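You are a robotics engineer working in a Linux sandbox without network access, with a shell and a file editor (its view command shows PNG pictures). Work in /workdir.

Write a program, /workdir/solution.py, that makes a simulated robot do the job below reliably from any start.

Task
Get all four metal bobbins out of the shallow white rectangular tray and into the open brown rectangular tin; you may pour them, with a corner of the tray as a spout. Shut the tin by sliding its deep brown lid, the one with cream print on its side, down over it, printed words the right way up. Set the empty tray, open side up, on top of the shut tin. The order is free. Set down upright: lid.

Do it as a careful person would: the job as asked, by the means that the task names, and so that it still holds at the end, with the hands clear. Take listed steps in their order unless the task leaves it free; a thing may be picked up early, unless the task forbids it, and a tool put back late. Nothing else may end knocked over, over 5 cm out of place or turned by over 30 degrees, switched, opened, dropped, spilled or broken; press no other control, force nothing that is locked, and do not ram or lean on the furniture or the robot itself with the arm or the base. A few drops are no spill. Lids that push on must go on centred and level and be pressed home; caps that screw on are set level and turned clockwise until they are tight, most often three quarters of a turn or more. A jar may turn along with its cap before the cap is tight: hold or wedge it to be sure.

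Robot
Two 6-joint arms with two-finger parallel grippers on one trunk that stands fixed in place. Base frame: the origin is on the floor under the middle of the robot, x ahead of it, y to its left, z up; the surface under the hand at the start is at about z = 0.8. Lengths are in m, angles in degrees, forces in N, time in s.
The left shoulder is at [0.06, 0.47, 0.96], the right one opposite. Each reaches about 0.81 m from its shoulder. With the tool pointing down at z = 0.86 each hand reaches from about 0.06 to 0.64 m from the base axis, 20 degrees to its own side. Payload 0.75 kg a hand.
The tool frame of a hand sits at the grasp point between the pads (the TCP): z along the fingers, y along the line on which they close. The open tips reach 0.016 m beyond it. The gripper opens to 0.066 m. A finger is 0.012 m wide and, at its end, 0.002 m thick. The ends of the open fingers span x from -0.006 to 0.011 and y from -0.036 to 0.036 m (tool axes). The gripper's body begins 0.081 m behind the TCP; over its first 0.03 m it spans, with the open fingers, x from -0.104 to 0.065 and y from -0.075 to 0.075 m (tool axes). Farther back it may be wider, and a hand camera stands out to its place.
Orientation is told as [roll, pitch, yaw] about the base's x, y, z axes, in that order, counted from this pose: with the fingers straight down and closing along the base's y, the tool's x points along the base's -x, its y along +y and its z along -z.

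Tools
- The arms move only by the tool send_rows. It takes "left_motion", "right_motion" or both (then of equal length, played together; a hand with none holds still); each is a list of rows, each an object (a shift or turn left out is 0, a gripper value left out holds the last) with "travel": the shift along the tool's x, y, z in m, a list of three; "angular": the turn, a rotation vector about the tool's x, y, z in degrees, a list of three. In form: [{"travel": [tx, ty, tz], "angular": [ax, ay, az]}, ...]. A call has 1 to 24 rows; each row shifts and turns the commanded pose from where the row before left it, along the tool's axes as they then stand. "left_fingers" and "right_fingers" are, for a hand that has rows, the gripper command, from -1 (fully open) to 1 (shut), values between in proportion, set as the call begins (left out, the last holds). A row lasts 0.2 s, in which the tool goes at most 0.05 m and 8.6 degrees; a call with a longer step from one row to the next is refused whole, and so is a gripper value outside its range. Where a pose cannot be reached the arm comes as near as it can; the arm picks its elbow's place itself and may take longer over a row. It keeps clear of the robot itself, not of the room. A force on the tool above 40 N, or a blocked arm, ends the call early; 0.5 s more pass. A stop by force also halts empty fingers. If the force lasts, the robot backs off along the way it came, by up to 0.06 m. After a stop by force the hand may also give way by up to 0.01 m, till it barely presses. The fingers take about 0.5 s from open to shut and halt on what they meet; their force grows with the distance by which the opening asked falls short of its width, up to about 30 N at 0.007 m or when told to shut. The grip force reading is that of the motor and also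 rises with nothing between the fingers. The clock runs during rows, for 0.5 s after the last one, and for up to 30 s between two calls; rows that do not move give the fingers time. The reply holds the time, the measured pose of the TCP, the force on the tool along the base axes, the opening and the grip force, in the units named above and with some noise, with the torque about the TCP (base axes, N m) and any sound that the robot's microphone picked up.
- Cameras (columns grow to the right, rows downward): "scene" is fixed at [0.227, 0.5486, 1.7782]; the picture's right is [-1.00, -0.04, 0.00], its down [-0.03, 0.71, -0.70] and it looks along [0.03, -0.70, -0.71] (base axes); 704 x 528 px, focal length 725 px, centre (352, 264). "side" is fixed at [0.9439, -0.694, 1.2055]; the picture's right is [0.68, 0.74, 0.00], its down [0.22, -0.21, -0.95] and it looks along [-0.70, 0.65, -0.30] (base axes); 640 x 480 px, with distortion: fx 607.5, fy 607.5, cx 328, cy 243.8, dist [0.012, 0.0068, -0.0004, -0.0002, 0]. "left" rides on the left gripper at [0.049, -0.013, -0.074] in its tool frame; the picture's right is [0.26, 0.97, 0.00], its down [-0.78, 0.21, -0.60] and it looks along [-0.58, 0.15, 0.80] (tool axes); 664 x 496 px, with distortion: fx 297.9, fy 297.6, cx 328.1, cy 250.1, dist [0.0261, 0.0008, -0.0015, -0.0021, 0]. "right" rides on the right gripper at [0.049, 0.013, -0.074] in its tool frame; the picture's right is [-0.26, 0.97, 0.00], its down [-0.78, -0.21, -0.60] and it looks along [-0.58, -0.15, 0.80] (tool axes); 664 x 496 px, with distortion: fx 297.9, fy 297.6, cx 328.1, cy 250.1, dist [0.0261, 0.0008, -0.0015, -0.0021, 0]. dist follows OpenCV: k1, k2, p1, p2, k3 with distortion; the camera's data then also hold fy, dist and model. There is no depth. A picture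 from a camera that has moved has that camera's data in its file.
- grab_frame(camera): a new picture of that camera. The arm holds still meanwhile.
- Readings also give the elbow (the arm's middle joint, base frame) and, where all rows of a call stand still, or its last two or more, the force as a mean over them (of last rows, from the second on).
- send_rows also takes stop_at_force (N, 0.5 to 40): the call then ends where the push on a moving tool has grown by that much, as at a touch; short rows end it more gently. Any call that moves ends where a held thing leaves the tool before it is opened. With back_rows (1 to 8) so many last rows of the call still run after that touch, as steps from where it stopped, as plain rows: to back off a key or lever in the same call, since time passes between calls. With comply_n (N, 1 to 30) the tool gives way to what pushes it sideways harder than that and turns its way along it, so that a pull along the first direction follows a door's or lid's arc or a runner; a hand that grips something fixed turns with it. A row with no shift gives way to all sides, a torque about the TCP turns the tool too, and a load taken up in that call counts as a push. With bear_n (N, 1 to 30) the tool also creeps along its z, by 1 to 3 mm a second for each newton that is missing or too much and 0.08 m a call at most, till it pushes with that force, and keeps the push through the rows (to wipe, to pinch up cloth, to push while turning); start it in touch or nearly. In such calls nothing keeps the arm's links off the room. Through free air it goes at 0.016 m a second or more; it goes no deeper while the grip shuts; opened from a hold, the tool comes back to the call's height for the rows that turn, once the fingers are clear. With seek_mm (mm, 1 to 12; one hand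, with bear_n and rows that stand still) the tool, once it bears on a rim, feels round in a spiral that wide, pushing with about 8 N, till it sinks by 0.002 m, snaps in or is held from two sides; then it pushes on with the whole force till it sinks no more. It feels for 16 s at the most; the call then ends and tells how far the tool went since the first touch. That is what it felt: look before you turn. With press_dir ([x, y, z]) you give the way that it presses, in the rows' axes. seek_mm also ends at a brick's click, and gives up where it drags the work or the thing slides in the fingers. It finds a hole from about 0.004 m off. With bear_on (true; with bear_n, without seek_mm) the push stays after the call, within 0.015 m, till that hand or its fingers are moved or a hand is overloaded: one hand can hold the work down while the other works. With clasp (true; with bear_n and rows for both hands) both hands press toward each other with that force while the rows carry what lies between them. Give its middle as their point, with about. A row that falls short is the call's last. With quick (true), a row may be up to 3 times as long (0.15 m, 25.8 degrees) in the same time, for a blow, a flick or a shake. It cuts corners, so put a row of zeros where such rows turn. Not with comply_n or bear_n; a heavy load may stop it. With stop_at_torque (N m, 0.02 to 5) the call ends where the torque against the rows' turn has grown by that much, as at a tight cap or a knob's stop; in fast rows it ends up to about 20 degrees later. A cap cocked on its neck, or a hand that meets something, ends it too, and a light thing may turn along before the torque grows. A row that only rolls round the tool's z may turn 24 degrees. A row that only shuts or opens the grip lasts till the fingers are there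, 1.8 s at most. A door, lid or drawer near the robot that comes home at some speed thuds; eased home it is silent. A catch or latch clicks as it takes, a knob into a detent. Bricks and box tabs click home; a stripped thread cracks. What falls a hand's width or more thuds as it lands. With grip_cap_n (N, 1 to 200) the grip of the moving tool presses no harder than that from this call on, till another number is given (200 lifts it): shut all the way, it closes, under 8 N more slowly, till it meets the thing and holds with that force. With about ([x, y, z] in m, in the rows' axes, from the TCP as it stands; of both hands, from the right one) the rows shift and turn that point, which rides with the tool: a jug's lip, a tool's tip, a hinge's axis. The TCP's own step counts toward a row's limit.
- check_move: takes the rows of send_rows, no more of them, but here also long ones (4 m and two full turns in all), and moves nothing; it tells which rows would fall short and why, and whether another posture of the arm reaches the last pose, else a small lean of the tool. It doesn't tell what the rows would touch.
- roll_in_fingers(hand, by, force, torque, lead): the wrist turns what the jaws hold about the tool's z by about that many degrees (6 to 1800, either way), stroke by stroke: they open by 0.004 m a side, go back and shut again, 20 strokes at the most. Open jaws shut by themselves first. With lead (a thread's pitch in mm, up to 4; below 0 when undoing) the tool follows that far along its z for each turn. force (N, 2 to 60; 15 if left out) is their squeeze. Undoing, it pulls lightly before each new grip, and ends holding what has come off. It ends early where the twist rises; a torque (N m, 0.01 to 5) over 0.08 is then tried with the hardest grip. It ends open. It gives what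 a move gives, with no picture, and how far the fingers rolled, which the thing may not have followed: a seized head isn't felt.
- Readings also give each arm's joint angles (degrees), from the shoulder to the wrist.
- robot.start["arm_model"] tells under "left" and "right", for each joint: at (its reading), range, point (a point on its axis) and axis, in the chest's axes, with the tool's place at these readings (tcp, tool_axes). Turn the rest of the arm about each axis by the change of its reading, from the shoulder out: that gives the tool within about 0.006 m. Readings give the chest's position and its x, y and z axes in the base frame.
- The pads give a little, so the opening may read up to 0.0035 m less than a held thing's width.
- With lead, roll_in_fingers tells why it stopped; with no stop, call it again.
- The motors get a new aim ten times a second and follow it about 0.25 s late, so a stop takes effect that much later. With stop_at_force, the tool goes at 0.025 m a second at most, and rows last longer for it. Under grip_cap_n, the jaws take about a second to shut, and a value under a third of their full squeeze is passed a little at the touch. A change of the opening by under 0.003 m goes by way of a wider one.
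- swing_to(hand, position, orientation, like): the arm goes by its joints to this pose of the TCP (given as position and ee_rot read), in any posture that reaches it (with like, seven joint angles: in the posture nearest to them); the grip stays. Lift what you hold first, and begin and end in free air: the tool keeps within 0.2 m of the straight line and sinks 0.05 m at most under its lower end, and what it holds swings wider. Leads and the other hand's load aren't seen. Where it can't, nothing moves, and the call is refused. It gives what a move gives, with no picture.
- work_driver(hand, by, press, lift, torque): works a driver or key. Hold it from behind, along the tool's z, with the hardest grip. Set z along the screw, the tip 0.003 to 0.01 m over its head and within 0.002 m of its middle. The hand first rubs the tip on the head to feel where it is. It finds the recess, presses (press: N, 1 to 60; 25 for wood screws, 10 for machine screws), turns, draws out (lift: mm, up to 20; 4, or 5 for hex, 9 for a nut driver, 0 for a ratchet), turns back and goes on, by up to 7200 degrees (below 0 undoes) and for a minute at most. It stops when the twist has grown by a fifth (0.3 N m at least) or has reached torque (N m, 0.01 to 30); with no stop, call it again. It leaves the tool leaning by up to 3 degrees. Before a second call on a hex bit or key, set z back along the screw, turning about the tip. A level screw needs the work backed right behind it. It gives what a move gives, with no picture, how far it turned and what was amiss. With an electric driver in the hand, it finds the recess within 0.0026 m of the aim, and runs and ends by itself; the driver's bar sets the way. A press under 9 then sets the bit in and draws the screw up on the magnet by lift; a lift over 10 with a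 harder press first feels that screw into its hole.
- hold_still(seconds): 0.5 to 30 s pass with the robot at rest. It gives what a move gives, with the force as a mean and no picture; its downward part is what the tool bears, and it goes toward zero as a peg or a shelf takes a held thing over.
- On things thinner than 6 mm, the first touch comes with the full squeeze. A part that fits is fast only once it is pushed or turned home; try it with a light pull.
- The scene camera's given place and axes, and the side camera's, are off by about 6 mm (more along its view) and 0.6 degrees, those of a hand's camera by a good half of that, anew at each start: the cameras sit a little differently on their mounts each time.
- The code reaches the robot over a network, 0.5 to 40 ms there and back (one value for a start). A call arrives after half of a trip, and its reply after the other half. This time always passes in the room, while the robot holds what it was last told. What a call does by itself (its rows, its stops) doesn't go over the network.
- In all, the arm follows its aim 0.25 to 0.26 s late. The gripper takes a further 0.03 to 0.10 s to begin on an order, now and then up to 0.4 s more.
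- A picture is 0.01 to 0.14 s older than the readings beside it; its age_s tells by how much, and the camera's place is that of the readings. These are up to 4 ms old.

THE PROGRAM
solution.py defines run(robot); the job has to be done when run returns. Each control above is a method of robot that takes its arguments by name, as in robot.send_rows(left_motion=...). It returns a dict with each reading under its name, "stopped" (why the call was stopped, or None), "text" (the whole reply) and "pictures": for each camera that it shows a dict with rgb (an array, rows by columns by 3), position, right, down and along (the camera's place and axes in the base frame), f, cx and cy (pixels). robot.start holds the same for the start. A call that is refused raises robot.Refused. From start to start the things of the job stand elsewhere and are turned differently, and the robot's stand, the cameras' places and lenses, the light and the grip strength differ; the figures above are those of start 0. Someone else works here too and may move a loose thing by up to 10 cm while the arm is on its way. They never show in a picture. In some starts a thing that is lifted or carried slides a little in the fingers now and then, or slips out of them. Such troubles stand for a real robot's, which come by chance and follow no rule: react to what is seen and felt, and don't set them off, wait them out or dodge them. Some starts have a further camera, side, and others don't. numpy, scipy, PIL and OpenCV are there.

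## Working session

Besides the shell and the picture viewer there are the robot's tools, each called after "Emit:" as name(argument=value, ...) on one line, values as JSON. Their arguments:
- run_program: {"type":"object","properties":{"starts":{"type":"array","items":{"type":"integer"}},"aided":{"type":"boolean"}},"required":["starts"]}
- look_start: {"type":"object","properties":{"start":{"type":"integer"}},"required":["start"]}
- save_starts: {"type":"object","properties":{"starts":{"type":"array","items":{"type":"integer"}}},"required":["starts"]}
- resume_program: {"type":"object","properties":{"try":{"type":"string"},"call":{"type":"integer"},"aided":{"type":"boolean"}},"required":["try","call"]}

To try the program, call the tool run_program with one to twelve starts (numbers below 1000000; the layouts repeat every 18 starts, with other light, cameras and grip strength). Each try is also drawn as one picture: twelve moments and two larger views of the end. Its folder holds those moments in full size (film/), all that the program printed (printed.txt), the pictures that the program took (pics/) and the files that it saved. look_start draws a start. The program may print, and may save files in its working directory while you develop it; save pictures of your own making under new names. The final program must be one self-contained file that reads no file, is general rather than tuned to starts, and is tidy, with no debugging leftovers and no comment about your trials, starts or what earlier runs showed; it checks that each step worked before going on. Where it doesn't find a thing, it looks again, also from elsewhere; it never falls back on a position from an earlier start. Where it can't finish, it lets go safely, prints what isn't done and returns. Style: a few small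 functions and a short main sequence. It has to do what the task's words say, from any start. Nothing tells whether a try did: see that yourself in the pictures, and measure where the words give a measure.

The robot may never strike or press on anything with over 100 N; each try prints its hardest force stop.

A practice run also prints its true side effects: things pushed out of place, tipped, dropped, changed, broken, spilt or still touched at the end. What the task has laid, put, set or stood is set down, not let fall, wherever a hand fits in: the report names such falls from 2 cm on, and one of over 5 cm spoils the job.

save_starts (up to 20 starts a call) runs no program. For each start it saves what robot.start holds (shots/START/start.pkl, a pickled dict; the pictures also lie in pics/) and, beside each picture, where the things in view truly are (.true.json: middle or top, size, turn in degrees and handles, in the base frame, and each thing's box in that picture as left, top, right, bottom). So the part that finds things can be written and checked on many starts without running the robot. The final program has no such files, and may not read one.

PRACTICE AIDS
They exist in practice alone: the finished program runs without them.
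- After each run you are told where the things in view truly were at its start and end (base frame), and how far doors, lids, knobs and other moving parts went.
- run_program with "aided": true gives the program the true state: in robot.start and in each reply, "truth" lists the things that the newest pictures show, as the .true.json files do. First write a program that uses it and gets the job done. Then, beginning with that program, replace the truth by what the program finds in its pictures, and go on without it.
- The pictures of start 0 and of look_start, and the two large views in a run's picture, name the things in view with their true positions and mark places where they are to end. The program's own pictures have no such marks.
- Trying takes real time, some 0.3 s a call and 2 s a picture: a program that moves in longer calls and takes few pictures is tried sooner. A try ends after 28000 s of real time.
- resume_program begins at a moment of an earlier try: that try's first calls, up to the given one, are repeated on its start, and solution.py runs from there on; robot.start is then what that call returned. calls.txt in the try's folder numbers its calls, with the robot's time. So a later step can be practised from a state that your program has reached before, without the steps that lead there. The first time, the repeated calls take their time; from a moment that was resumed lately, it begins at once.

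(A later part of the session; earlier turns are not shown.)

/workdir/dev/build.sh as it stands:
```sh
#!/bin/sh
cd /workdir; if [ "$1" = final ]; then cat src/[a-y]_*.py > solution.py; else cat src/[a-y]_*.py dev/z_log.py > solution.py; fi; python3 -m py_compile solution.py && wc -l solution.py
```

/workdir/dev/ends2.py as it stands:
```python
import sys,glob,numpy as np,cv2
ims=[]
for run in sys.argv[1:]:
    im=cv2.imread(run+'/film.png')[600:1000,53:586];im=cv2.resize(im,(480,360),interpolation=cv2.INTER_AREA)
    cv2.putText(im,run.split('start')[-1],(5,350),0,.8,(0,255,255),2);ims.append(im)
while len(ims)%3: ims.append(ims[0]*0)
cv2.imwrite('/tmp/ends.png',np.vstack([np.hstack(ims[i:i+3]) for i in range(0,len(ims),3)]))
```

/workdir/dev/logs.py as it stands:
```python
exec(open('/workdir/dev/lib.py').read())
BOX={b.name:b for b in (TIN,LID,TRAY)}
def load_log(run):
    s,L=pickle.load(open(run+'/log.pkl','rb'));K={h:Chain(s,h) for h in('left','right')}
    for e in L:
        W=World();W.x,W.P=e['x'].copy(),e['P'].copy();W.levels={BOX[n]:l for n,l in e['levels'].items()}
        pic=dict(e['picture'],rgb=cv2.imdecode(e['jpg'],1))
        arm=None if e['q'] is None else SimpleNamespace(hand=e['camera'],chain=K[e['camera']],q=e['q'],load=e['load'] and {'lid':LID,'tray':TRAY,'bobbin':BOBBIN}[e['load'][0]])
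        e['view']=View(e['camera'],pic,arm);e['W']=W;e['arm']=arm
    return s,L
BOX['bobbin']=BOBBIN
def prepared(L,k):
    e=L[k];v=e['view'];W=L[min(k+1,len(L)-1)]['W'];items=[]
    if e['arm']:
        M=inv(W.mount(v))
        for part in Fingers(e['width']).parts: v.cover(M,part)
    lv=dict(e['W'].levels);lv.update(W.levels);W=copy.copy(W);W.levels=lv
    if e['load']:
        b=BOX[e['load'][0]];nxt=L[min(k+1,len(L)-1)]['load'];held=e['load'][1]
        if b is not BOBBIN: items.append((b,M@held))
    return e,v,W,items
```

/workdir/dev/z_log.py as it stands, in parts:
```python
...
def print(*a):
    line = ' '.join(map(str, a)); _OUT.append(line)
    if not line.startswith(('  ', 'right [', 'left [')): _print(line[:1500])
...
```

Emit:
run_program(starts=[167,172,173], aided=true)

```text
start 167: the program ran to its end; ended at 561 s after 430 calls; force stops 0; side effects: none; picture: runs/061_start167/film.png
truly, at the start (base frame, m): full bobbin middle [0.363, 0.226, 0.809], turned -90.0 degrees; accessory tin middle [0.365, -0.013, 0.837], turned -28.0 degrees; empty bobbin middle [0.363, 0.176, 0.809], turned -90.0 degrees; empty bobbin middle [0.397, 0.176, 0.809], turned -90.0 degrees; full bobbin middle [0.397, 0.226, 0.809], turned -90.0 degrees; accessory tin lid middle [0.441, -0.279, 0.837], turned -17.0 degrees; bobbin tray middle [0.38, 0.201, 0.806], turned -90.0 degrees; leather tab middle [0.56, 0.206, 0.801], turned -83.0 degrees; leather strap middle [0.575, 0.266, 0.801], turned -95.0 degrees; leather strap middle [0.58, 0.326, 0.801], turned -86.0 degrees
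truly, at the end (base frame, m): accessory tin middle [0.364, -0.003, 0.837], turned -27.0 degrees; accessory tin lid middle [0.364, -0.004, 0.842], turned -27.0 degrees; bobbin tray middle [0.366, -0.004, 0.885], turned -27.0 degrees; leather wax tin middle [0.56, -0.5, 0.811], turned -90.0 degrees; leather panel middle [0.57, -0.35, 0.801], turned -87.0 degrees; leather strap middle [0.58, 0.326, 0.801], turned -86.0 degrees; leather strap middle [0.575, 0.266, 0.801], turned -95.0 degrees; sponge middle [0.57, -0.63, 0.816]; leather tab middle [0.56, 0.206, 0.801], turned -83.0 degrees
truly, parts that move: knee lever turns from 0 (shut) to 12 (open) degrees: -0 at the start, -0 to -0 on the way, -0 at the end; folding knee lever arm turns from 0 (shut) to 80 (open) degrees: -0 at the start, -0 to -0 on the way, -0 at the end; clutch knob turns from 0 (shut) to 60 (open) degrees: 0 at the start, 0 to 0 on the way, 0 at the end; hand wheel turns from 0 (shut) to 360 (open) degrees: 0 at the start, 0 to 0 on the way, 0 at the end
the fingers missed the bobbin
stopped in row 6 (left hand): the held thing left the tool; the commanded pose is now the measured one
rim 236 True ([0.342, 0.124, 0.806], -110.0, 0)
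SAB dropped 0.066 ([0.372, 0.1, 0.806], -24.0, 180)
rim 260 False ([0.372, 0.1, 0.806], -24.0, 180)
rim 289 False ([0.346, 0.146, 0.806], -25.0, 180)
rim 318 False ([0.342, 0.19, 0.806], -26.0, 180)
TIP left 0/15/0 0/10/0 5/8/7 12/8/7 0/1/0 0/-2/0 0/2/0 0/5/0 0/5/0 0/4/0 0/4/0 0/5/0 0/5/0 0/5/0 0/6/0 0/6/0
rim 359 False ([0.346, 0.193, 0.806], -26.0, 180)
TIP left 0/21/0 0/13/0 5/15/11 12/16/11 20/15/19 28/12/10 37/16/10 44/13/11 52/10/6 61/12/8 67/14/8 73/12/8 81/12/5 90/13/4 99/16/6 174/6/0
the tray has turned over
rim 399 True ([0.365, 0.226, 0.806], -25.0, 0)
real 844 cpu 34 calls 430

start 172: the program ran to its end; ended at 505 s after 393 calls; force stops 0; side effects: none; picture: runs/061_start172/film.png
truly, at the start (base frame, m): full bobbin middle [0.413, -0.017, 0.809], turned -90.0 degrees; accessory tin middle [0.37, -0.166, 0.837], turned 148.0 degrees; empty bobbin middle [0.413, -0.067, 0.809], turned -90.0 degrees; empty bobbin middle [0.447, -0.067, 0.809], turned -90.0 degrees; full bobbin middle [0.447, -0.017, 0.809], turned -90.0 degrees; accessory tin lid middle [0.355, -0.31, 0.837], turned -8.0 degrees; bobbin tray middle [0.43, -0.042, 0.806], turned -90.0 degrees; leather panel middle [0.62, -0.35, 0.801], turned -87.0 degrees; leather tab middle [0.61, -0.037, 0.801], turned -83.0 degrees; leather strap middle [0.625, 0.023, 0.801], turned -95.0 degrees; leather strap middle [0.63, 0.083, 0.801], turned -86.0 degrees
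truly, at the end (base frame, m): accessory tin middle [0.371, -0.157, 0.837], turned 148.0 degrees; accessory tin lid middle [0.371, -0.158, 0.842], turned -32.0 degrees; bobbin tray middle [0.375, -0.152, 0.885], turned 149.0 degrees; leather wax tin middle [0.61, -0.5, 0.811], turned -90.0 degrees; leather panel middle [0.62, -0.35, 0.801], turned -87.0 degrees
SAB dropped 0.048 ([0.408, -0.09, 0.806], 145.0, 180)
rim 212 False ([0.408, -0.09, 0.806], 145.0, 180)
rim 241 False ([0.337, 0.045, 0.806], 156.0, 180)
TIP left 0/18/0 0/8/0 7/12/16 14/14/15 0/10/0 0/6/0 0/4/0 0/0/0 0/2/0 0/4/0 0/5/0 0/4/0 0/2/0 0/3/0 0/3/0 0/4/0
rim 287 False ([0.34, 0.055, 0.806], 156.0, 180)
TIP left 0/15/1 0/9/1 7/8/10 14/9/9 22/9/10 29/9/10 38/10/12 46/7/12 7/4/0 0/5/0 0/6/0 0/5/0 0/1/0 0/2/0 0/4/0 0/5/0
rim 323 False ([0.35, 0.073, 0.806], 158.0, 180)
TIP left 0/17/0 0/9/0 7/8/12 14/10/12 22/12/10 29/10/11 35/11/5 43/8/4 50/6/2 58/8/3 64/9/2 70/8/2 77/8/4 86/9/5 95/11/5 160/3/0
the tray has turned over
rim 360 True ([0.37, 0.12, 0.806], 161.0, 0)
real 771 cpu 32 calls 393

start 173: the program ran to its end; ended at 332 s after 256 calls; force stops 0; side effects: bobbin tray tipped; picture: runs/061_start173/film.png
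truly, at the start (base frame, m): full bobbin middle [0.363, -0.006, 0.809], turned -90.0 degrees; accessory tin middle [0.275, -0.243, 0.837], turned 59.0 degrees; empty bobbin middle [0.363, -0.056, 0.809], turned -90.0 degrees; empty bobbin middle [0.397, -0.056, 0.809], turned -90.0 degrees; full bobbin middle [0.397, -0.006, 0.809], turned -90.0 degrees; accessory tin lid middle [0.467, -0.346, 0.837], turned -88.0 degrees; bobbin tray middle [0.38, -0.031, 0.806], turned -90.0 degrees; leather wax tin middle [0.56, -0.45, 0.811], turned -90.0 degrees; leather tab middle [0.56, -0.026, 0.801], turned -83.0 degrees; leather strap middle [0.575, 0.034, 0.801], turned -95.0 degrees; leather strap middle [0.58, 0.094, 0.801], turned -86.0 degrees; sponge middle [0.57, -0.58, 0.816]; leather panel middle [0.57, -0.3, 0.801], turned -87.0 degrees
truly, at the end (base frame, m): full bobbin middle [0.272, -0.266, 0.82], turned -135.0 degrees; accessory tin middle [0.28, -0.253, 0.837], turned 60.0 degrees; empty bobbin middle [0.275, -0.267, 0.809], turned -138.0 degrees; empty bobbin middle [0.285, -0.241, 0.809], turned -136.0 degrees; full bobbin middle [0.284, -0.242, 0.82], turned -138.0 degrees; accessory tin lid middle [0.279, -0.253, 0.842], turned -120.0 degrees; bobbin tray middle [0.266, -0.143, 0.837], turned -169.0 degrees; leather tab middle [0.56, -0.026, 0.801], turned -83.0 degrees; leather panel middle [0.57, -0.3, 0.801], turned -87.0 degrees; leather strap middle [0.575, 0.034, 0.801], turned -95.0 degrees; heavy thread spool middle [0.67, -0.066, 0.822], turned -90.0 degrees; leather strap middle [0.58, 0.094, 0.801], turned -86.0 degrees; leather wax tin middle [0.56, -0.45, 0.811], turned -90.0 degrees; nail brush middle [0.72, -0.28, 0.817], turned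 -85.0 degrees
SAB dropped 0.043 ([0.301, -0.22, 0.885], -120.0, 0)
rim 222 True ([0.301, -0.22, 0.885], -120.0, 0)
SAB dropped 0.059 ([0.311, -0.206, 0.885], -121.0, 0)
rim 243 True ([0.311, -0.206, 0.885], -121.0, 0)
SAB dropped 0.062 ([0.266, -0.143, 0.837], -169.0, 90)
Traceback (most recent call last):
  File "solution.py", line 1524, in run
    try: _run(_ST['spy'])
         ~~~~^^^^^^^^^^^^
  File "solution.py", line 1440, in run
    while steps and persist(cell, *steps[0]):
                    ~~~~~~~^^^^^^^^^^^^^^^^^
  File "solution.py", line 1412, in persist
    step(cell)
    ~~~~^^^^^^
  File "solution.py", line 1381, in stack_tray
    right_tray(cell)
    ~~~~~~~~~~^^^^^^
  File "solution.py", line 1368, in right_tray
    view, tray = cell.locate(TRAY), cell.world.pose(TRAY)
                 ~~~~~~~~~~~^^^^^^
  File "solution.py", line 963, in locate
    for place, level in self.hints(box):
                        ~~~~~~~~~~^^^^^
  File "solution.py", line 1567, in _h2
    if box is TRAY and _ST['spy'].truth and _tray() and 30 < _tray()[2] < 150: raise SystemError('on edge')
                                                                               ^^^^^^^^^^^^^^^^^^^^^^^^^^^^
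SystemError: on edge

real 533 cpu 21 calls 256
```

```bash
cd /workdir && sh dev/build.sh final && awk 'length>120' solution.py | wc -l; grep -nE "pickle|open\(|truth|_ST|SAB|TODO|debug" solution.py; grep -n "print(" solution.py; python3 -m pyflakes solution.py 2>&1 | head; cp solution.py dev/final_v10.py; rm -rf src_v10; cp -r src src_v10; md5sum solution.py dev/final_v10.py dev/final_v9.py; ls runs | tail -4
```

```text
1446 solution.py
0
1415:            print(error)
1444:        print(f'not done: {cell.loose} of the bobbins were not seen into the tin')
1446:        print('not done:', step.__name__.replace('_', ' the '))
python3.13: No module named pyflakes
3801a5806f47d709af3d2029160c03d6  solution.py
3801a5806f47d709af3d2029160c03d6  dev/final_v10.py
b6762a67b75d6b537b2dc1cf46a5b4f3  dev/final_v9.py
060_start3040
061_start167
061_start172
061_start173
```

Emit:
run_program(starts=[3042,3043,3044,3045,3046,3047,3048,3049,3050,3051,3052,3053], aided=false)

```text
start 3042: the program ran to its end; ended at 279 s after 217 calls; force stops 0; side effects: none; picture: runs/062_start3042/film.png
truly, at the start (base frame, m): full bobbin middle [0.363, -0.077, 0.809], turned -90.0 degrees; accessory tin middle [0.324, -0.233, 0.837], turned -105.0 degrees; empty bobbin middle [0.363, -0.127, 0.809], turned -90.0 degrees; empty bobbin middle [0.397, -0.127, 0.809], turned -90.0 degrees; full bobbin middle [0.397, -0.077, 0.809], turned -90.0 degrees; accessory tin lid middle [0.358, -0.46, 0.837], turned -109.0 degrees; bobbin tray middle [0.38, -0.102, 0.806], turned -90.0 degrees; folding knee lever arm middle [0.701, 0.578, 0.851], turned to -0.0 degrees (shut 0.0, open 80.0); hand wheel middle [0.81, 0.534, 1.037], turned to 0.0 degrees (shut 0.0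, open 360.0); repair ticket middle [0.734, 0.365, 0.801]; knee lever middle [0.556, 0.578, 0.657], turned to -0.0 degrees (shut 0.0, open 12.0)
truly, at the end (base frame, m): accessory tin middle [0.33, -0.241, 0.837], turned -105.0 degrees; accessory tin lid middle [0.331, -0.241, 0.842], turned -105.0 degrees; bobbin tray middle [0.331, -0.243, 0.885], turned -105.0 degrees; leather panel middle [0.57, -0.4, 0.801], turned -87.0 degrees; leather wax tin middle [0.56, -0.55, 0.811], turned -90.0 degrees
truly, parts that move: folding knee lever arm turns from 0 (shut) to 80 (open) degrees: -0 at the start, -0 to -0 on the way, -0 at the end; hand wheel turns from 0 (shut) to 360 (open) degrees: 0 at the start, 0 to 0 on the way, 0 at the end; knee lever turns from 0 (shut) to 12 (open) degrees: -0 at the start, -0 to -0 on the way, -0 at the end

start 3043: the program ran to its end; ended at 314 s after 232 calls; force stops 0; side effects: none; picture: runs/062_start3043/film.png
truly, at the start (base frame, m): full bobbin middle [0.265, 0.185, 0.809], turned -90.0 degrees; accessory tin middle [0.357, -0.013, 0.837], turned 59.0 degrees; empty bobbin middle [0.265, 0.135, 0.809], turned -90.0 degrees; empty bobbin middle [0.299, 0.135, 0.809], turned -90.0 degrees; full bobbin middle [0.299, 0.185, 0.809], turned -90.0 degrees; accessory tin lid middle [0.394, -0.229, 0.837], turned 65.0 degrees; bobbin tray middle [0.282, 0.16, 0.806], turned -90.0 degrees; leather tab middle [0.462, 0.165, 0.801], turned -83.0 degrees; leather strap middle [0.477, 0.225, 0.801], turned -95.0 degrees; leather strap middle [0.482, 0.285, 0.801], turned -86.0 degrees; heavy thread spool middle [0.572, 0.125, 0.822], turned -90.0 degrees; leather panel middle [0.57, -0.3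, 0.801], turned -87.0 degrees
truly, at the end (base frame, m): accessory tin middle [0.368, -0.011, 0.837], turned 59.0 degrees; accessory tin lid middle [0.368, -0.01, 0.842], turned 59.0 degrees; bobbin tray middle [0.369, -0.012, 0.885], turned -121.0 degrees; leather strap middle [0.482, 0.285, 0.801], turned -86.0 degrees; leather wax tin middle [0.56, -0.45, 0.811], turned -90.0 degrees; leather strap middle [0.477, 0.225, 0.801], turned -95.0 degrees; leather panel middle [0.57, -0.3, 0.801], turned -87.0 degrees; sponge middle [0.57, -0.58, 0.816]; leather tab middle [0.462, 0.165, 0.801], turned -83.0 degrees

start 3044: the program ran to its end; ended at 302 s after 230 calls; force stops 0; side effects: none; picture: runs/062_start3044/film.png
truly, at the start (base frame, m): full bobbin middle [0.363, 0.263, 0.809], turned -90.0 degrees; accessory tin middle [0.298, 0.047, 0.837], turned 100.0 degrees; empty bobbin middle [0.363, 0.213, 0.809], turned -90.0 degrees; empty bobbin middle [0.397, 0.213, 0.809], turned -90.0 degrees; full bobbin middle [0.397, 0.263, 0.809], turned -90.0 degrees; accessory tin lid middle [0.482, -0.124, 0.837], turned 78.0 degrees; bobbin tray middle [0.38, 0.238, 0.806], turned -90.0 degrees; leather tab middle [0.56, 0.243, 0.801], turned -83.0 degrees; leather strap middle [0.575, 0.303, 0.801], turned -95.0 degrees; leather strap middle [0.58, 0.363, 0.801], turned -86.0 degrees; heavy thread spool middle [0.67, 0.203, 0.822], turned -90.0 degrees
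truly, at the end (base frame, m): accessory tin middle [0.301, 0.051, 0.837], turned 101.0 degrees; accessory tin lid middle [0.301, 0.052, 0.842], turned 101.0 degrees; bobbin tray middle [0.305, 0.055, 0.885], turned -80.0 degrees; leather wax tin middle [0.56, -0.45, 0.811], turned -90.0 degrees; leather strap middle [0.58, 0.363, 0.801], turned -86.0 degrees; leather strap middle [0.575, 0.303, 0.801], turned -95.0 degrees; sponge middle [0.57, -0.58, 0.816]; leather tab middle [0.56, 0.243, 0.801], turned -83.0 degrees; leather panel middle [0.57, -0.3, 0.801], turned -87.0 degrees

start 3045: the program ran to its end; ended at 296 s after 229 calls; force stops 0; side effects: none; picture: runs/062_start3045/film.png
truly, at the start (base frame, m): full bobbin middle [0.363, 0.26, 0.809], turned -90.0 degrees; accessory tin middle [0.441, 0.055, 0.837], turned 59.0 degrees; empty bobbin middle [0.363, 0.21, 0.809], turned -90.0 degrees; empty bobbin middle [0.397, 0.21, 0.809], turned -90.0 degrees; full bobbin middle [0.397, 0.26, 0.809], turned -90.0 degrees; accessory tin lid middle [0.382, -0.185, 0.837], turned -98.0 degrees; bobbin tray middle [0.38, 0.235, 0.806], turned -90.0 degrees; leather tab middle [0.56, 0.24, 0.801], turned -83.0 degrees; leather strap middle [0.575, 0.3, 0.801], turned -95.0 degrees
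truly, at the end (base frame, m): accessory tin lid middle [0.453, 0.063, 0.842], turned -121.0 degrees; bobbin tray middle [0.453, 0.061, 0.885], turned -120.0 degrees; leather wax tin middle [0.56, -0.45, 0.811], turned -90.0 degrees; leather strap middle [0.58, 0.36, 0.801], turned -86.0 degrees; leather strap middle [0.575, 0.3, 0.801], turned -95.0 degrees; leather panel middle [0.57, -0.3, 0.801], turned -87.0 degrees; sponge middle [0.57, -0.58, 0.816]; leather tab middle [0.56, 0.24, 0.801], turned -83.0 degrees

start 3046: the program ran to its end; ended at 351 s after 256 calls; force stops 0; side effects: none; picture: runs/062_start3046/film.png
truly, at the start (base frame, m): full bobbin middle [0.363, 0.117, 0.809], turned -90.0 degrees; accessory tin middle [0.432, -0.048, 0.837], turned -150.0 degrees; empty bobbin middle [0.363, 0.067, 0.809], turned -90.0 degrees; empty bobbin middle [0.397, 0.067, 0.809], turned -90.0 degrees; full bobbin middle [0.397, 0.117, 0.809], turned -90.0 degrees; accessory tin lid middle [0.414, -0.22, 0.837], turned 129.0 degrees; bobbin tray middle [0.38, 0.092, 0.806], turned -90.0 degrees; leather tab middle [0.56, 0.097, 0.801], turned -83.0 degrees; leather strap middle [0.575, 0.157, 0.801], turned -95.0 degrees; leather strap middle [0.58, 0.217, 0.801], turned -86.0 degrees; leather panel middle [0.57, -0.25, 0.801], turned -87.0 degrees; heavy thread spool middle [0.67, 0.057, 0.822], turned -90.0 degrees
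truly, at the end (base frame, m): accessory tin lid middle [0.433, -0.04, 0.842], turned 30.0 degrees; bobbin tray middle [0.432, -0.044, 0.885], turned -149.0 degrees; leather wax tin middle [0.56, -0.4, 0.811], turned -90.0 degrees; sponge middle [0.57, -0.53, 0.816]; leather panel middle [0.57, -0.25, 0.801], turned -87.0 degrees; leather strap middle [0.58, 0.217, 0.801], turned -86.0 degrees
the fingers missed the lid
the lid has been moved

start 3047: the program ran to its end; ended at 299 s after 228 calls; force stops 0; side effects: none; picture: runs/062_start3047/film.png
truly, at the start (base frame, m): full bobbin middle [0.363, 0.226, 0.809], turned -90.0 degrees; accessory tin middle [0.365, -0.013, 0.837], turned -28.0 degrees; empty bobbin middle [0.363, 0.176, 0.809], turned -90.0 degrees; empty bobbin middle [0.397, 0.176, 0.809], turned -90.0 degrees; full bobbin middle [0.397, 0.226, 0.809], turned -90.0 degrees; accessory tin lid middle [0.441, -0.279, 0.837], turned -17.0 degrees; bobbin tray middle [0.38, 0.201, 0.806], turned -90.0 degrees; leather tab middle [0.56, 0.206, 0.801], turned -83.0 degrees; leather strap middle [0.575, 0.266, 0.801], turned -95.0 degrees; leather strap middle [0.58, 0.326, 0.801], turned -86.0 degrees
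truly, at the end (base frame, m): accessory tin middle [0.362, 0.0, 0.837], turned -28.0 degrees; accessory tin lid middle [0.362, 0.0, 0.842], turned -28.0 degrees; bobbin tray middle [0.363, -0.001, 0.885], turned 152.0 degrees; leather wax tin middle [0.56, -0.5, 0.811], turned -90.0 degrees; leather panel middle [0.57, -0.35, 0.801], turned -87.0 degrees; leather strap middle [0.58, 0.326, 0.801], turned -86.0 degrees; leather strap middle [0.575, 0.266, 0.801], turned -95.0 degrees; leather tab middle [0.56, 0.206, 0.801], turned -83.0 degrees; sponge middle [0.57, -0.63, 0.816]

start 3048: the program ran to its end; ended at 275 s after 218 calls; force stops 0; side effects: none; picture: runs/062_start3048/film.png
truly, at the start (base frame, m): full bobbin middle [0.285, 0.085, 0.809], turned -90.0 degrees; accessory tin middle [0.412, -0.218, 0.837], turned 43.0 degrees; empty bobbin middle [0.285, 0.035, 0.809], turned -90.0 degrees; empty bobbin middle [0.319, 0.035, 0.809], turned -90.0 degrees; full bobbin middle [0.319, 0.085, 0.809], turned -90.0 degrees; accessory tin lid middle [0.343, -0.411, 0.837], turned 17.0 degrees; bobbin tray middle [0.302, 0.06, 0.806], turned -90.0 degrees; leather tab middle [0.482, 0.065, 0.801], turned -83.0 degrees; leather strap middle [0.497, 0.125, 0.801], turned -95.0 degrees; leather strap middle [0.502, 0.185, 0.801], turned -86.0 degrees; heavy thread spool middle [0.592, 0.025, 0.822], turned -90.0 degrees
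truly, at the end (base frame, m): full bobbin middle [0.41, -0.21, 0.815], turned -135.0 degrees; accessory tin middle [0.413, -0.229, 0.837], turned 43.0 degrees; empty bobbin middle [0.403, -0.239, 0.809], turned -137.0 degrees; empty bobbin middle [0.424, -0.222, 0.809], turned -156.0 degrees; full bobbin middle [0.4, -0.239, 0.82], turned -167.0 degrees; accessory tin lid middle [0.413, -0.229, 0.842], turned 42.0 degrees; bobbin tray middle [0.41, -0.232, 0.885], turned -138.0 degrees; leather panel middle [0.57, -0.4, 0.801], turned -87.0 degrees; leather wax tin middle [0.56, -0.55, 0.811], turned -90.0 degrees; leather strap middle [0.502, 0.185, 0.801], turned -86.0 degrees

start 3049: the program ran to its end; ended at 342 s after 253 calls; force stops 0; side effects: none; picture: runs/062_start3049/film.png
truly, at the start (base frame, m): full bobbin middle [0.293, 0.135, 0.809], turned -90.0 degrees; accessory tin middle [0.421, 0.003, 0.837], turned -110.0 degrees; empty bobbin middle [0.293, 0.085, 0.809], turned -90.0 degrees; empty bobbin middle [0.327, 0.085, 0.809], turned -90.0 degrees; full bobbin middle [0.327, 0.135, 0.809], turned -90.0 degrees; accessory tin lid middle [0.392, -0.233, 0.837], turned 134.0 degrees; bobbin tray middle [0.31, 0.11, 0.806], turned -90.0 degrees; leather tab middle [0.49, 0.115, 0.801], turned -83.0 degrees; leather strap middle [0.505, 0.175, 0.801], turned -95.0 degrees; leather strap middle [0.51, 0.235, 0.801], turned -86.0 degrees; heavy thread spool middle [0.6, 0.075, 0.822], turned -90.0 degrees; leather panel middle [0.62, -0.35, 0.801], turned -87.0 degrees
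truly, at the end (base frame, m): accessory tin middle [0.431, 0.005, 0.837], turned -109.0 degrees; accessory tin lid middle [0.432, 0.005, 0.842], turned -109.0 degrees; bobbin tray middle [0.436, 0.007, 0.885], turned -109.0 degrees; leather strap middle [0.51, 0.235, 0.801], turned -86.0 degrees; leather wax tin middle [0.61, -0.5, 0.811], turned -90.0 degrees; leather strap middle [0.505, 0.175, 0.801], turned -95.0 degrees; leather panel middle [0.62, -0.35, 0.801], turned -87.0 degrees
the fingers missed the tray

start 3050: the program ran to its end; ended at 291 s after 227 calls; force stops 0; side effects: none; picture: runs/062_start3050/film.png
truly, at the start (base frame, m): full bobbin middle [0.363, 0.186, 0.809], turned -90.0 degrees; accessory tin middle [0.399, 0.031, 0.837], turned 89.0 degrees; empty bobbin middle [0.363, 0.136, 0.809], turned -90.0 degrees; empty bobbin middle [0.397, 0.136, 0.809], turned -90.0 degrees; full bobbin middle [0.397, 0.186, 0.809], turned -90.0 degrees; accessory tin lid middle [0.404, -0.162, 0.837], turned 115.0 degrees; bobbin tray middle [0.38, 0.161, 0.806], turned -90.0 degrees; leather tab middle [0.56, 0.166, 0.801], turned -83.0 degrees; leather strap middle [0.575, 0.226, 0.801], turned -95.0 degrees; leather strap middle [0.58, 0.286, 0.801], turned -86.0 degrees
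truly, at the end (base frame, m): accessory tin middle [0.408, 0.038, 0.837], turned 90.0 degrees; accessory tin lid middle [0.409, 0.039, 0.842], turned 90.0 degrees; bobbin tray middle [0.41, 0.038, 0.885], turned -90.0 degrees; leather wax tin middle [0.56, -0.5, 0.811], turned -90.0 degrees; leather panel middle [0.57, -0.35, 0.801], turned -87.0 degrees; leather strap middle [0.58, 0.286, 0.801], turned -86.0 degrees; sponge middle [0.57, -0.63, 0.816]; leather strap middle [0.575, 0.226, 0.801], turned -95.0 degrees

start 3051: the program ran to its end; ended at 354 s after 276 calls; force stops 0; side effects: none; picture: runs/062_start3051/film.png
truly, at the start (base frame, m): full bobbin middle [0.363, 0.206, 0.809], turned -90.0 degrees; accessory tin middle [0.433, -0.012, 0.837], turned -171.0 degrees; empty bobbin middle [0.363, 0.156, 0.809], turned -90.0 degrees; empty bobbin middle [0.397, 0.156, 0.809], turned -90.0 degrees; full bobbin middle [0.397, 0.206, 0.809], turned -90.0 degrees; accessory tin lid middle [0.398, -0.2, 0.837], turned -147.0 degrees; bobbin tray middle [0.38, 0.181, 0.806], turned -90.0 degrees; leather tab middle [0.56, 0.186, 0.801], turned -83.0 degrees; leather strap middle [0.575, 0.246, 0.801], turned -95.0 degrees; leather strap middle [0.58, 0.306, 0.801], turned -86.0 degrees; heavy thread spool middle [0.67, 0.146, 0.822], turned -90.0 degrees
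truly, at the end (base frame, m): accessory tin middle [0.428, -0.004, 0.837], turned -171.0 degrees; accessory tin lid middle [0.429, -0.004, 0.842], turned -171.0 degrees; bobbin tray middle [0.426, -0.006, 0.885], turned -173.0 degrees; leather panel middle [0.57, -0.4, 0.801], turned -87.0 degrees; leather wax tin middle [0.56, -0.55, 0.811], turned -90.0 degrees; leather strap middle [0.58, 0.306, 0.801], turned -86.0 degrees; leather strap middle [0.575, 0.246, 0.801], turned -95.0 degrees; leather tab middle [0.56, 0.186, 0.801], turned -83.0 degrees
truly, parts that move: knee lever turns from 0 (shut) to 12 (open) degrees: -0 at the start, -0 to -0 on the way, -0 at the end
the fingers missed the tray
the tray has slipped out

start 3052: the program ran to its end; ended at 294 s after 237 calls; force stops 0; side effects: none; picture: runs/062_start3052/film.png
truly, at the start (base frame, m): full bobbin middle [0.413, -0.017, 0.809], turned -90.0 degrees; accessory tin middle [0.37, -0.166, 0.837], turned 148.0 degrees; empty bobbin middle [0.413, -0.067, 0.809], turned -90.0 degrees; empty bobbin middle [0.447, -0.067, 0.809], turned -90.0 degrees; full bobbin middle [0.447, -0.017, 0.809], turned -90.0 degrees; accessory tin lid middle [0.355, -0.31, 0.837], turned -8.0 degrees; bobbin tray middle [0.43, -0.042, 0.806], turned -90.0 degrees; leather panel middle [0.62, -0.35, 0.801], turned -87.0 degrees; leather tab middle [0.61, -0.037, 0.801], turned -83.0 degrees; leather strap middle [0.625, 0.023, 0.801], turned -95.0 degrees; leather wax tin middle [0.61, -0.5, 0.811], turned -90.0 degrees; leather strap middle [0.63, 0.083, 0.801], turned -86.0 degrees
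truly, at the end (base frame, m): full bobbin middle [0.356, -0.154, 0.82], turned -47.0 degrees; accessory tin middle [0.371, -0.158, 0.837], turned 148.0 degrees; empty bobbin middle [0.359, -0.15, 0.809], turned -32.0 degrees; full bobbin middle [0.382, -0.167, 0.82], turned -51.0 degrees; accessory tin lid middle [0.371, -0.157, 0.842], turned -32.0 degrees; bobbin tray middle [0.37, -0.157, 0.885], turned 148.0 degrees; leather wax tin middle [0.61, -0.5, 0.811], turned -90.0 degrees; leather panel middle [0.62, -0.35, 0.801], turned -87.0 degrees
the fingers missed the bobbin

start 3053: the program ran to its end; ended at 292 s after 226 calls; force stops 0; side effects: none; picture: runs/062_start3053/film.png
truly, at the start (base frame, m): full bobbin middle [0.363, -0.006, 0.809], turned -90.0 degrees; accessory tin middle [0.275, -0.243, 0.837], turned 59.0 degrees; empty bobbin middle [0.363, -0.056, 0.809], turned -90.0 degrees; empty bobbin middle [0.397, -0.056, 0.809], turned -90.0 degrees; full bobbin middle [0.397, -0.006, 0.809], turned -90.0 degrees; accessory tin lid middle [0.467, -0.346, 0.837], turned -88.0 degrees; bobbin tray middle [0.38, -0.031, 0.806], turned -90.0 degrees; leather panel middle [0.57, -0.3, 0.801], turned -87.0 degrees; leather wax tin middle [0.56, -0.45, 0.811], turned -90.0 degrees; leather tab middle [0.56, -0.026, 0.801], turned -83.0 degrees; leather strap middle [0.575, 0.034, 0.801], turned -95.0 degrees; leather strap middle [0.58, 0.094, 0.801], turned -86.0 degrees; sponge middle [0.57, -0.58, 0.816]; nail brush middle [0.72, -0.28, 0.817], turned -85.0 degrees
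truly, at the end (base frame, m): full bobbin middle [0.272, -0.266, 0.82], turned -121.0 degrees; accessory tin middle [0.279, -0.253, 0.837], turned 59.0 degrees; empty bobbin middle [0.273, -0.266, 0.809], turned -136.0 degrees; empty bobbin middle [0.287, -0.241, 0.809], turned -136.0 degrees; full bobbin middle [0.288, -0.242, 0.82], turned -139.0 degrees; accessory tin lid middle [0.28, -0.253, 0.842], turned -121.0 degrees; bobbin tray middle [0.279, -0.254, 0.885], turned -121.0 degrees; leather wax tin middle [0.56, -0.45, 0.811], turned -90.0 degrees; sponge middle [0.57, -0.58, 0.816]; leather panel middle [0.57, -0.3, 0.801], turned -87.0 degrees
```

```bash
cd /workdir && python3 dev/ends2.py runs/062_* && md5sum solution.py dev/final_v10.py && ls runs/062_start3051 runs/062_start3051/film
```

```text
3801a5806f47d709af3d2029160c03d6  solution.py
3801a5806f47d709af3d2029160c03d6  dev/final_v10.py
runs/062_start3051:
calls.txt
film
film.png
pics
printed.txt
solution.py

runs/062_start3051/film:
00_0s.png
01_28s.png
02_43s.png
03_68s.png
04_90s.png
05_114s.png
06_135s.png
07_171s.png
08_213s.png
09_257s.png
10_301s.png
11_354s.png
```

View /tmp/ends.png

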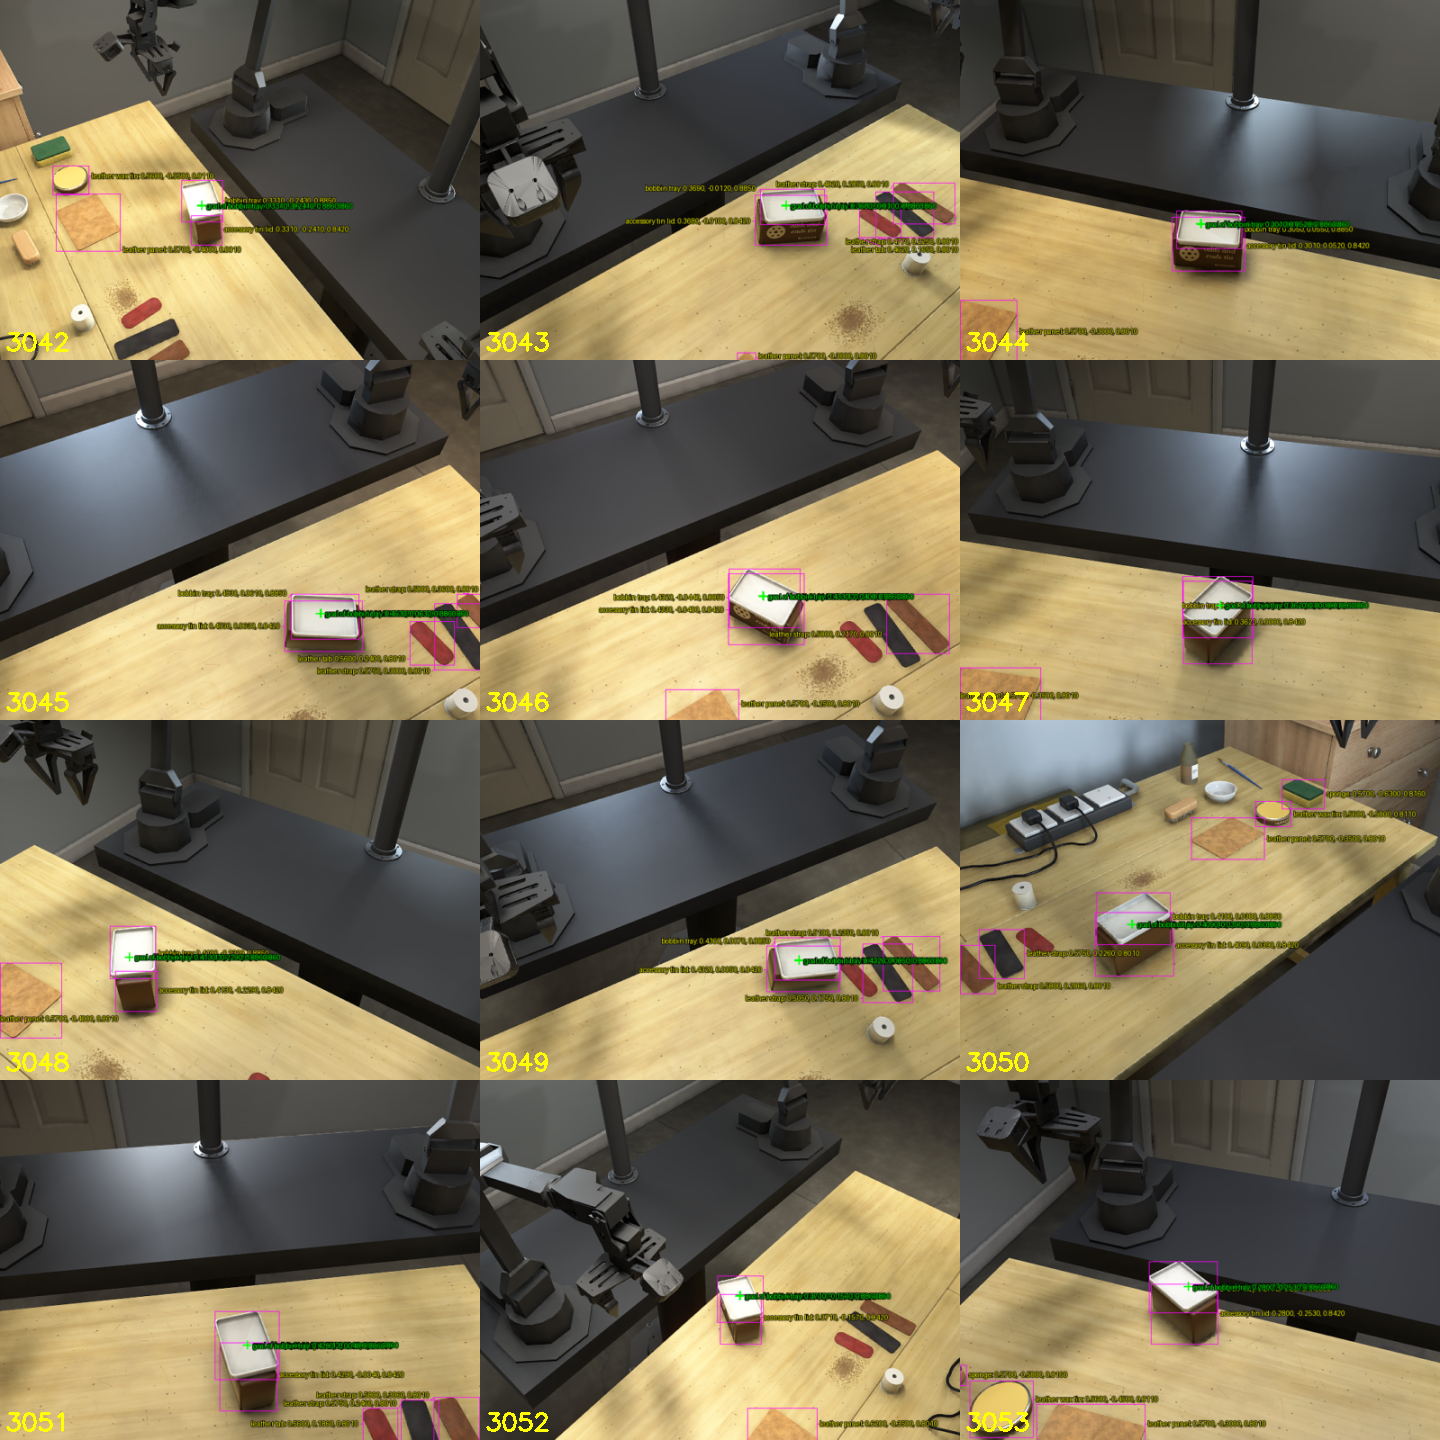

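```bash
cd /workdir && cat dev/intin.py; ls runs/062_start3052/pics | tr '\n' ' '; echo; sed -n 1,12p runs/062_start3052/calls.txt; cat runs/062_start3052/pics/$(ls runs/062_start3052/pics | grep json | sed -n 8p)
```

```text
exec(open('/workdir/dev/logs.py').read())
ims=[]
for run in sys.argv[1:]:
    s,L=load_log(run);k=max(k for k,e in enumerate(L) if e['load'] and e['load'][0]=='bobbin')
    v=L[k]['view'];im=(255*(v.rgb.clip(0,255)/255)**.55).astype(np.uint8)[20:350,110:550];im=cv2.resize(im,(400,300))
    cv2.putText(im,run.split('start')[-1],(5,22),0,.7,(255,255,0),2);ims.append(im)
while len(ims)%4: ims.append(ims[0]*0)
Image.fromarray(np.vstack([np.hstack(ims[i:i+4]) for i in range(0,len(ims),4)])).save('/tmp/intin.png')
000_left.json 000_left.png 000_right.json 000_right.png 000_scene.json 000_scene.png 000_side.json 000_side.png 003_right.json 003_right.png 006_right.json 006_right.png 008_right.json 008_right.png 011_right.json 011_right.png 013_right.json 013_right.png 016_right.json 016_right.png 019_right.json 019_right.png 022_right.json 022_right.png 024_right.json 024_right.png 041_right.json 041_right.png 049_right.json 049_right.png 058_right.json 058_right.png 060_right.json 060_right.png 077_right.json 077_right.png 085_right.json 085_right.png 094_right.json 094_right.png 096_right.json 096_right.png 113_right.json 113_right.png 120_right.json 120_right.png 128_right.json 128_right.png 131_right.json 131_right.png 148_right.json 148_right.png 150_right.json 150_right.png 166_right.json 166_right.png 173_right.json 173_right.png 181_right.json 181_right.png 183_right.json 183_right.png 186_right.json 186_right.png 188_right.json 188_right.png 201_right.json 201_right.png 203_right.json 203_right.png 235_right.json 235_right.png 237_scene.json 237_scene.png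 238_side.json 238_side.png 240_right.json 240_right.png 259_right.json 259_right.png 270_right.json 270_right.png 
1 3.7 s send_rows
2 4.6 s send_rows
3 4.7 s grab_frame
4 7.7 s send_rows
5 7.8 s grab_frame
6 10.5 s send_rows
7 10.6 s grab_frame
8 16.1 s send_rows
9 16.2 s grab_frame
10 19.8 s send_rows
11 19.8 s grab_frame
12 25.1 s send_rows
{"position": [0.423, -0.0194, 1.0427], "right": [0.9614, -0.2666, 0.0681], "down": [-0.2673, -0.8468, 0.46], "along": [-0.0649, -0.4604, -0.8854], "f": 297.9, "cx": 328.1, "cy": 250.1, "fy": 297.6, "dist": [0.0261, 0.0008, -0.0015, -0.0021, 0], "model": "radial", "age_s": 0.035}
```

```bash
cd /workdir && cat > dev/intin2.py <<'E'
import glob, json, numpy as np, cv2
tins = {3042:(.324,-.233),3043:(.357,-.013),3044:(.298,.047),3045:(.441,.055),3046:(.432,-.048),3047:(.365,-.013),
        3048:(.412,-.218),3049:(.421,.003),3050:(.399,.031),3051:(.433,-.012),3052:(.37,-.166),3053:(.275,-.243)}
ims = []
for s, xy in tins.items():
    near = []
    for f in sorted(glob.glob(f'runs/062_start{s}/pics/*_[lr]*.json')):
        c = json.load(open(f)); d = np.r_[xy, .81] - c['position']
        if np.linalg.norm(d) < .135 and d @ c['along'] > .08: near.append((f, c, d))
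    print(s, [f[-14:-5] for f, _, _ in near])
    f, c, d = near[-1]
    im = cv2.imread(f[:-4] + 'png'); im = (255 * (im / 255) ** .55).astype(np.uint8)
    im = cv2.resize(im[20:350, 110:550], (400, 300)); cv2.putText(im, f'{s} n={len(near)}', (5, 22), 0, .7, (0, 255, 255), 2); ims.append(im)
cv2.imwrite('/tmp/intin.png', np.vstack([np.hstack(ims[i:i + 4]) for i in range(0, 12, 4)]))
E
python3 dev/intin2.py
```

```text
3042 ['047_right', '083_right', '118_right', '153_right']
3043 ['/049_left', '/085_left', '/120_left', '/154_left']
3044 ['/051_left', '/087_left', '/122_left', '/156_left']
3045 ['/049_left', '/085_left', '/120_left', '/154_left']
3046 ['048_right', '085_right', '121_right', '/166_left']
3047 ['/048_left', '/084_left', '/119_left', '/153_left']
3048 ['048_right', '084_right', '119_right', '153_right']
3049 ['/050_left', '/087_left', '/122_left', '/156_left']
3050 ['/048_left', '/084_left', '/120_left', '/154_left']
3051 []Traceback (most recent call last):
  File "/workdir/dev/intin2.py", line 11, in <module>
    f, c, d = near[-1]
              ~~~~^^^^
IndexError: list index out of range
```

View /tmp/intin.png

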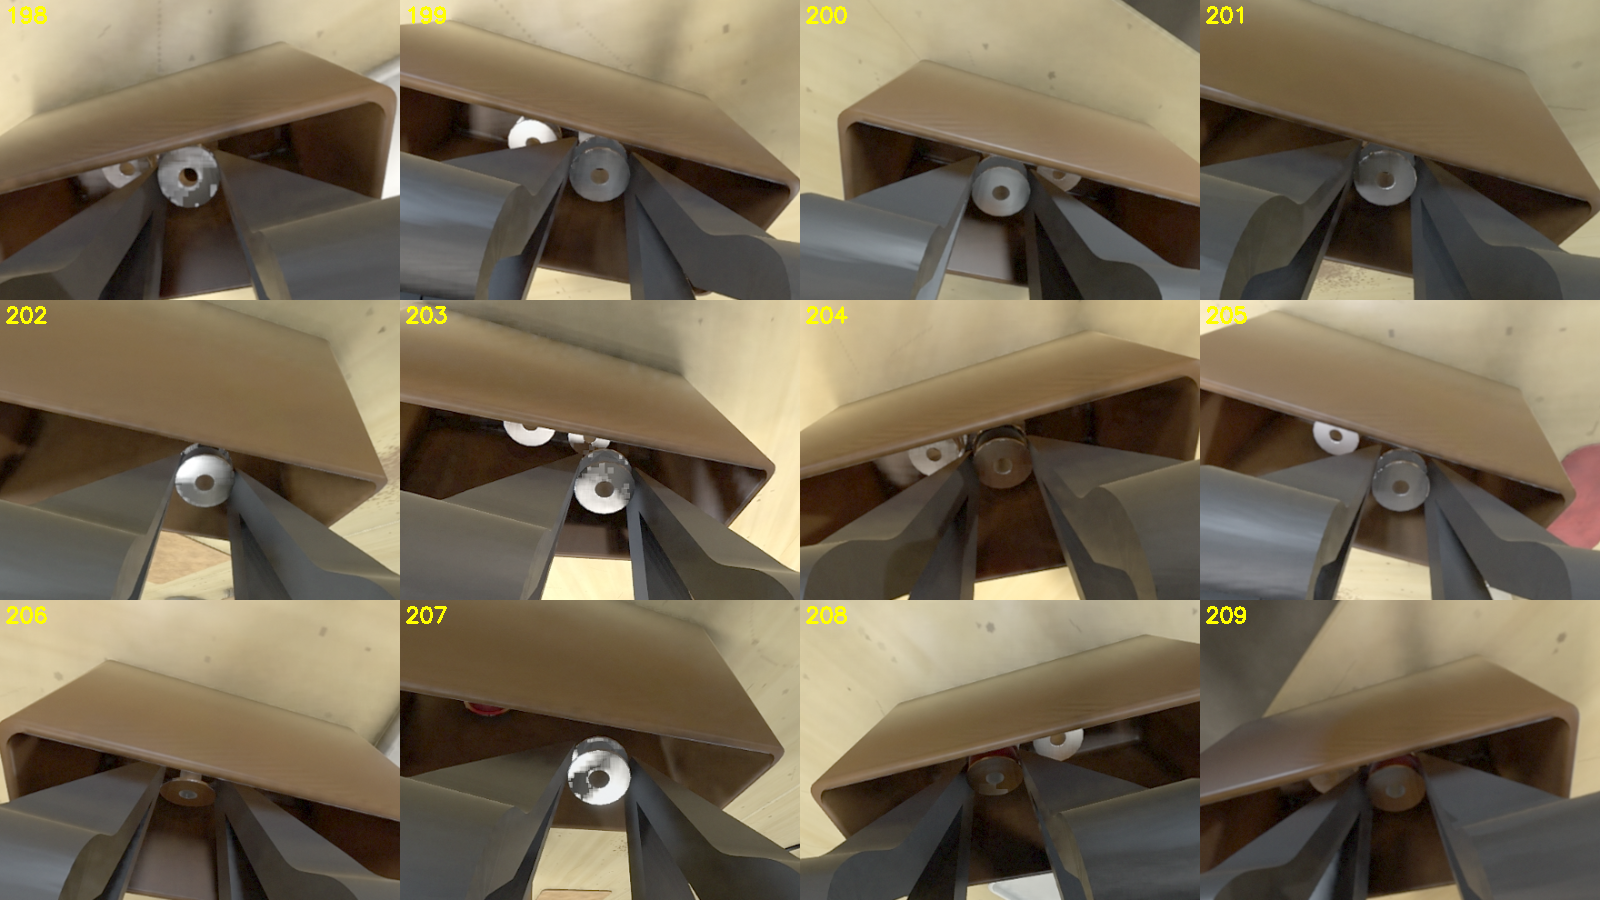

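```bash
cd /workdir && cat > dev/intin2.py <<'E'
import glob, json, numpy as np, cv2
tins = {3042:(.324,-.233),3043:(.357,-.013),3044:(.298,.047),3045:(.441,.055),3046:(.432,-.048),3047:(.365,-.013),
        3048:(.412,-.218),3049:(.421,.003),3050:(.399,.031),3051:(.433,-.012),3052:(.37,-.166),3053:(.275,-.243)}
ims = []
for s, xy in tins.items():
    near = []
    for f in sorted(glob.glob(f'runs/062_start{s}/pics/*_[lr]*.json')):
        c = json.load(open(f)); d = np.r_[xy, .81] - c['position']
        if np.linalg.norm(d) < .155 and d @ c['along'] > .08: near.append((f, np.linalg.norm(d)))
    print(s, [(f.split('/')[-1][:-5], round(float(d), 3)) for f, d in near])
    for f, _ in near[:4]:
        im = cv2.imread(f[:-4] + 'png'); im = (255 * (im / 255) ** .55).astype(np.uint8)
        im = cv2.resize(im[50:330, 170:490], (224, 196)); cv2.putText(im, f"{s} {f.split('/')[-1][:3]}", (5, 18), 0, .55, (0, 255, 255), 2); ims.append(im)
cv2.imwrite('/tmp/intin_062.png', np.vstack([np.hstack(ims[i:i + 8]) for i in range(0, 48, 8)]))
E
python3 dev/intin2.py
```

```text
3042 [('047_right', 0.128), ('083_right', 0.131), ('118_right', 0.129), ('153_right', 0.13)]
3043 [('049_left', 0.132), ('085_left', 0.13), ('120_left', 0.133), ('154_left', 0.13)]
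3044 [('051_left', 0.127), ('087_left', 0.132), ('122_left', 0.127), ('156_left', 0.13)]
3045 [('049_left', 0.126), ('085_left', 0.126), ('120_left', 0.127), ('154_left', 0.126)]
3046 [('048_right', 0.134), ('085_right', 0.132), ('121_right', 0.131), ('166_left', 0.133)]
3047 [('048_left', 0.13), ('084_left', 0.132), ('119_left', 0.128), ('153_left', 0.133)]
3048 [('048_right', 0.128), ('084_right', 0.132), ('119_right', 0.129), ('153_right', 0.133)]
3049 [('050_left', 0.134), ('087_left', 0.131), ('122_left', 0.131), ('156_left', 0.132)]
3050 [('048_left', 0.13), ('084_left', 0.129), ('120_left', 0.129), ('154_left', 0.129)]
3051 [('048_left', 0.139), ('084_left', 0.136), ('119_left', 0.139), ('153_left', 0.136)]
3052 [('049_right', 0.133), ('085_right', 0.128), ('120_right', 0.132), ('173_right', 0.128)]
3053 [('049_right', 0.127), ('085_right', 0.13), ('120_right', 0.127), ('154_right', 0.131)]
```

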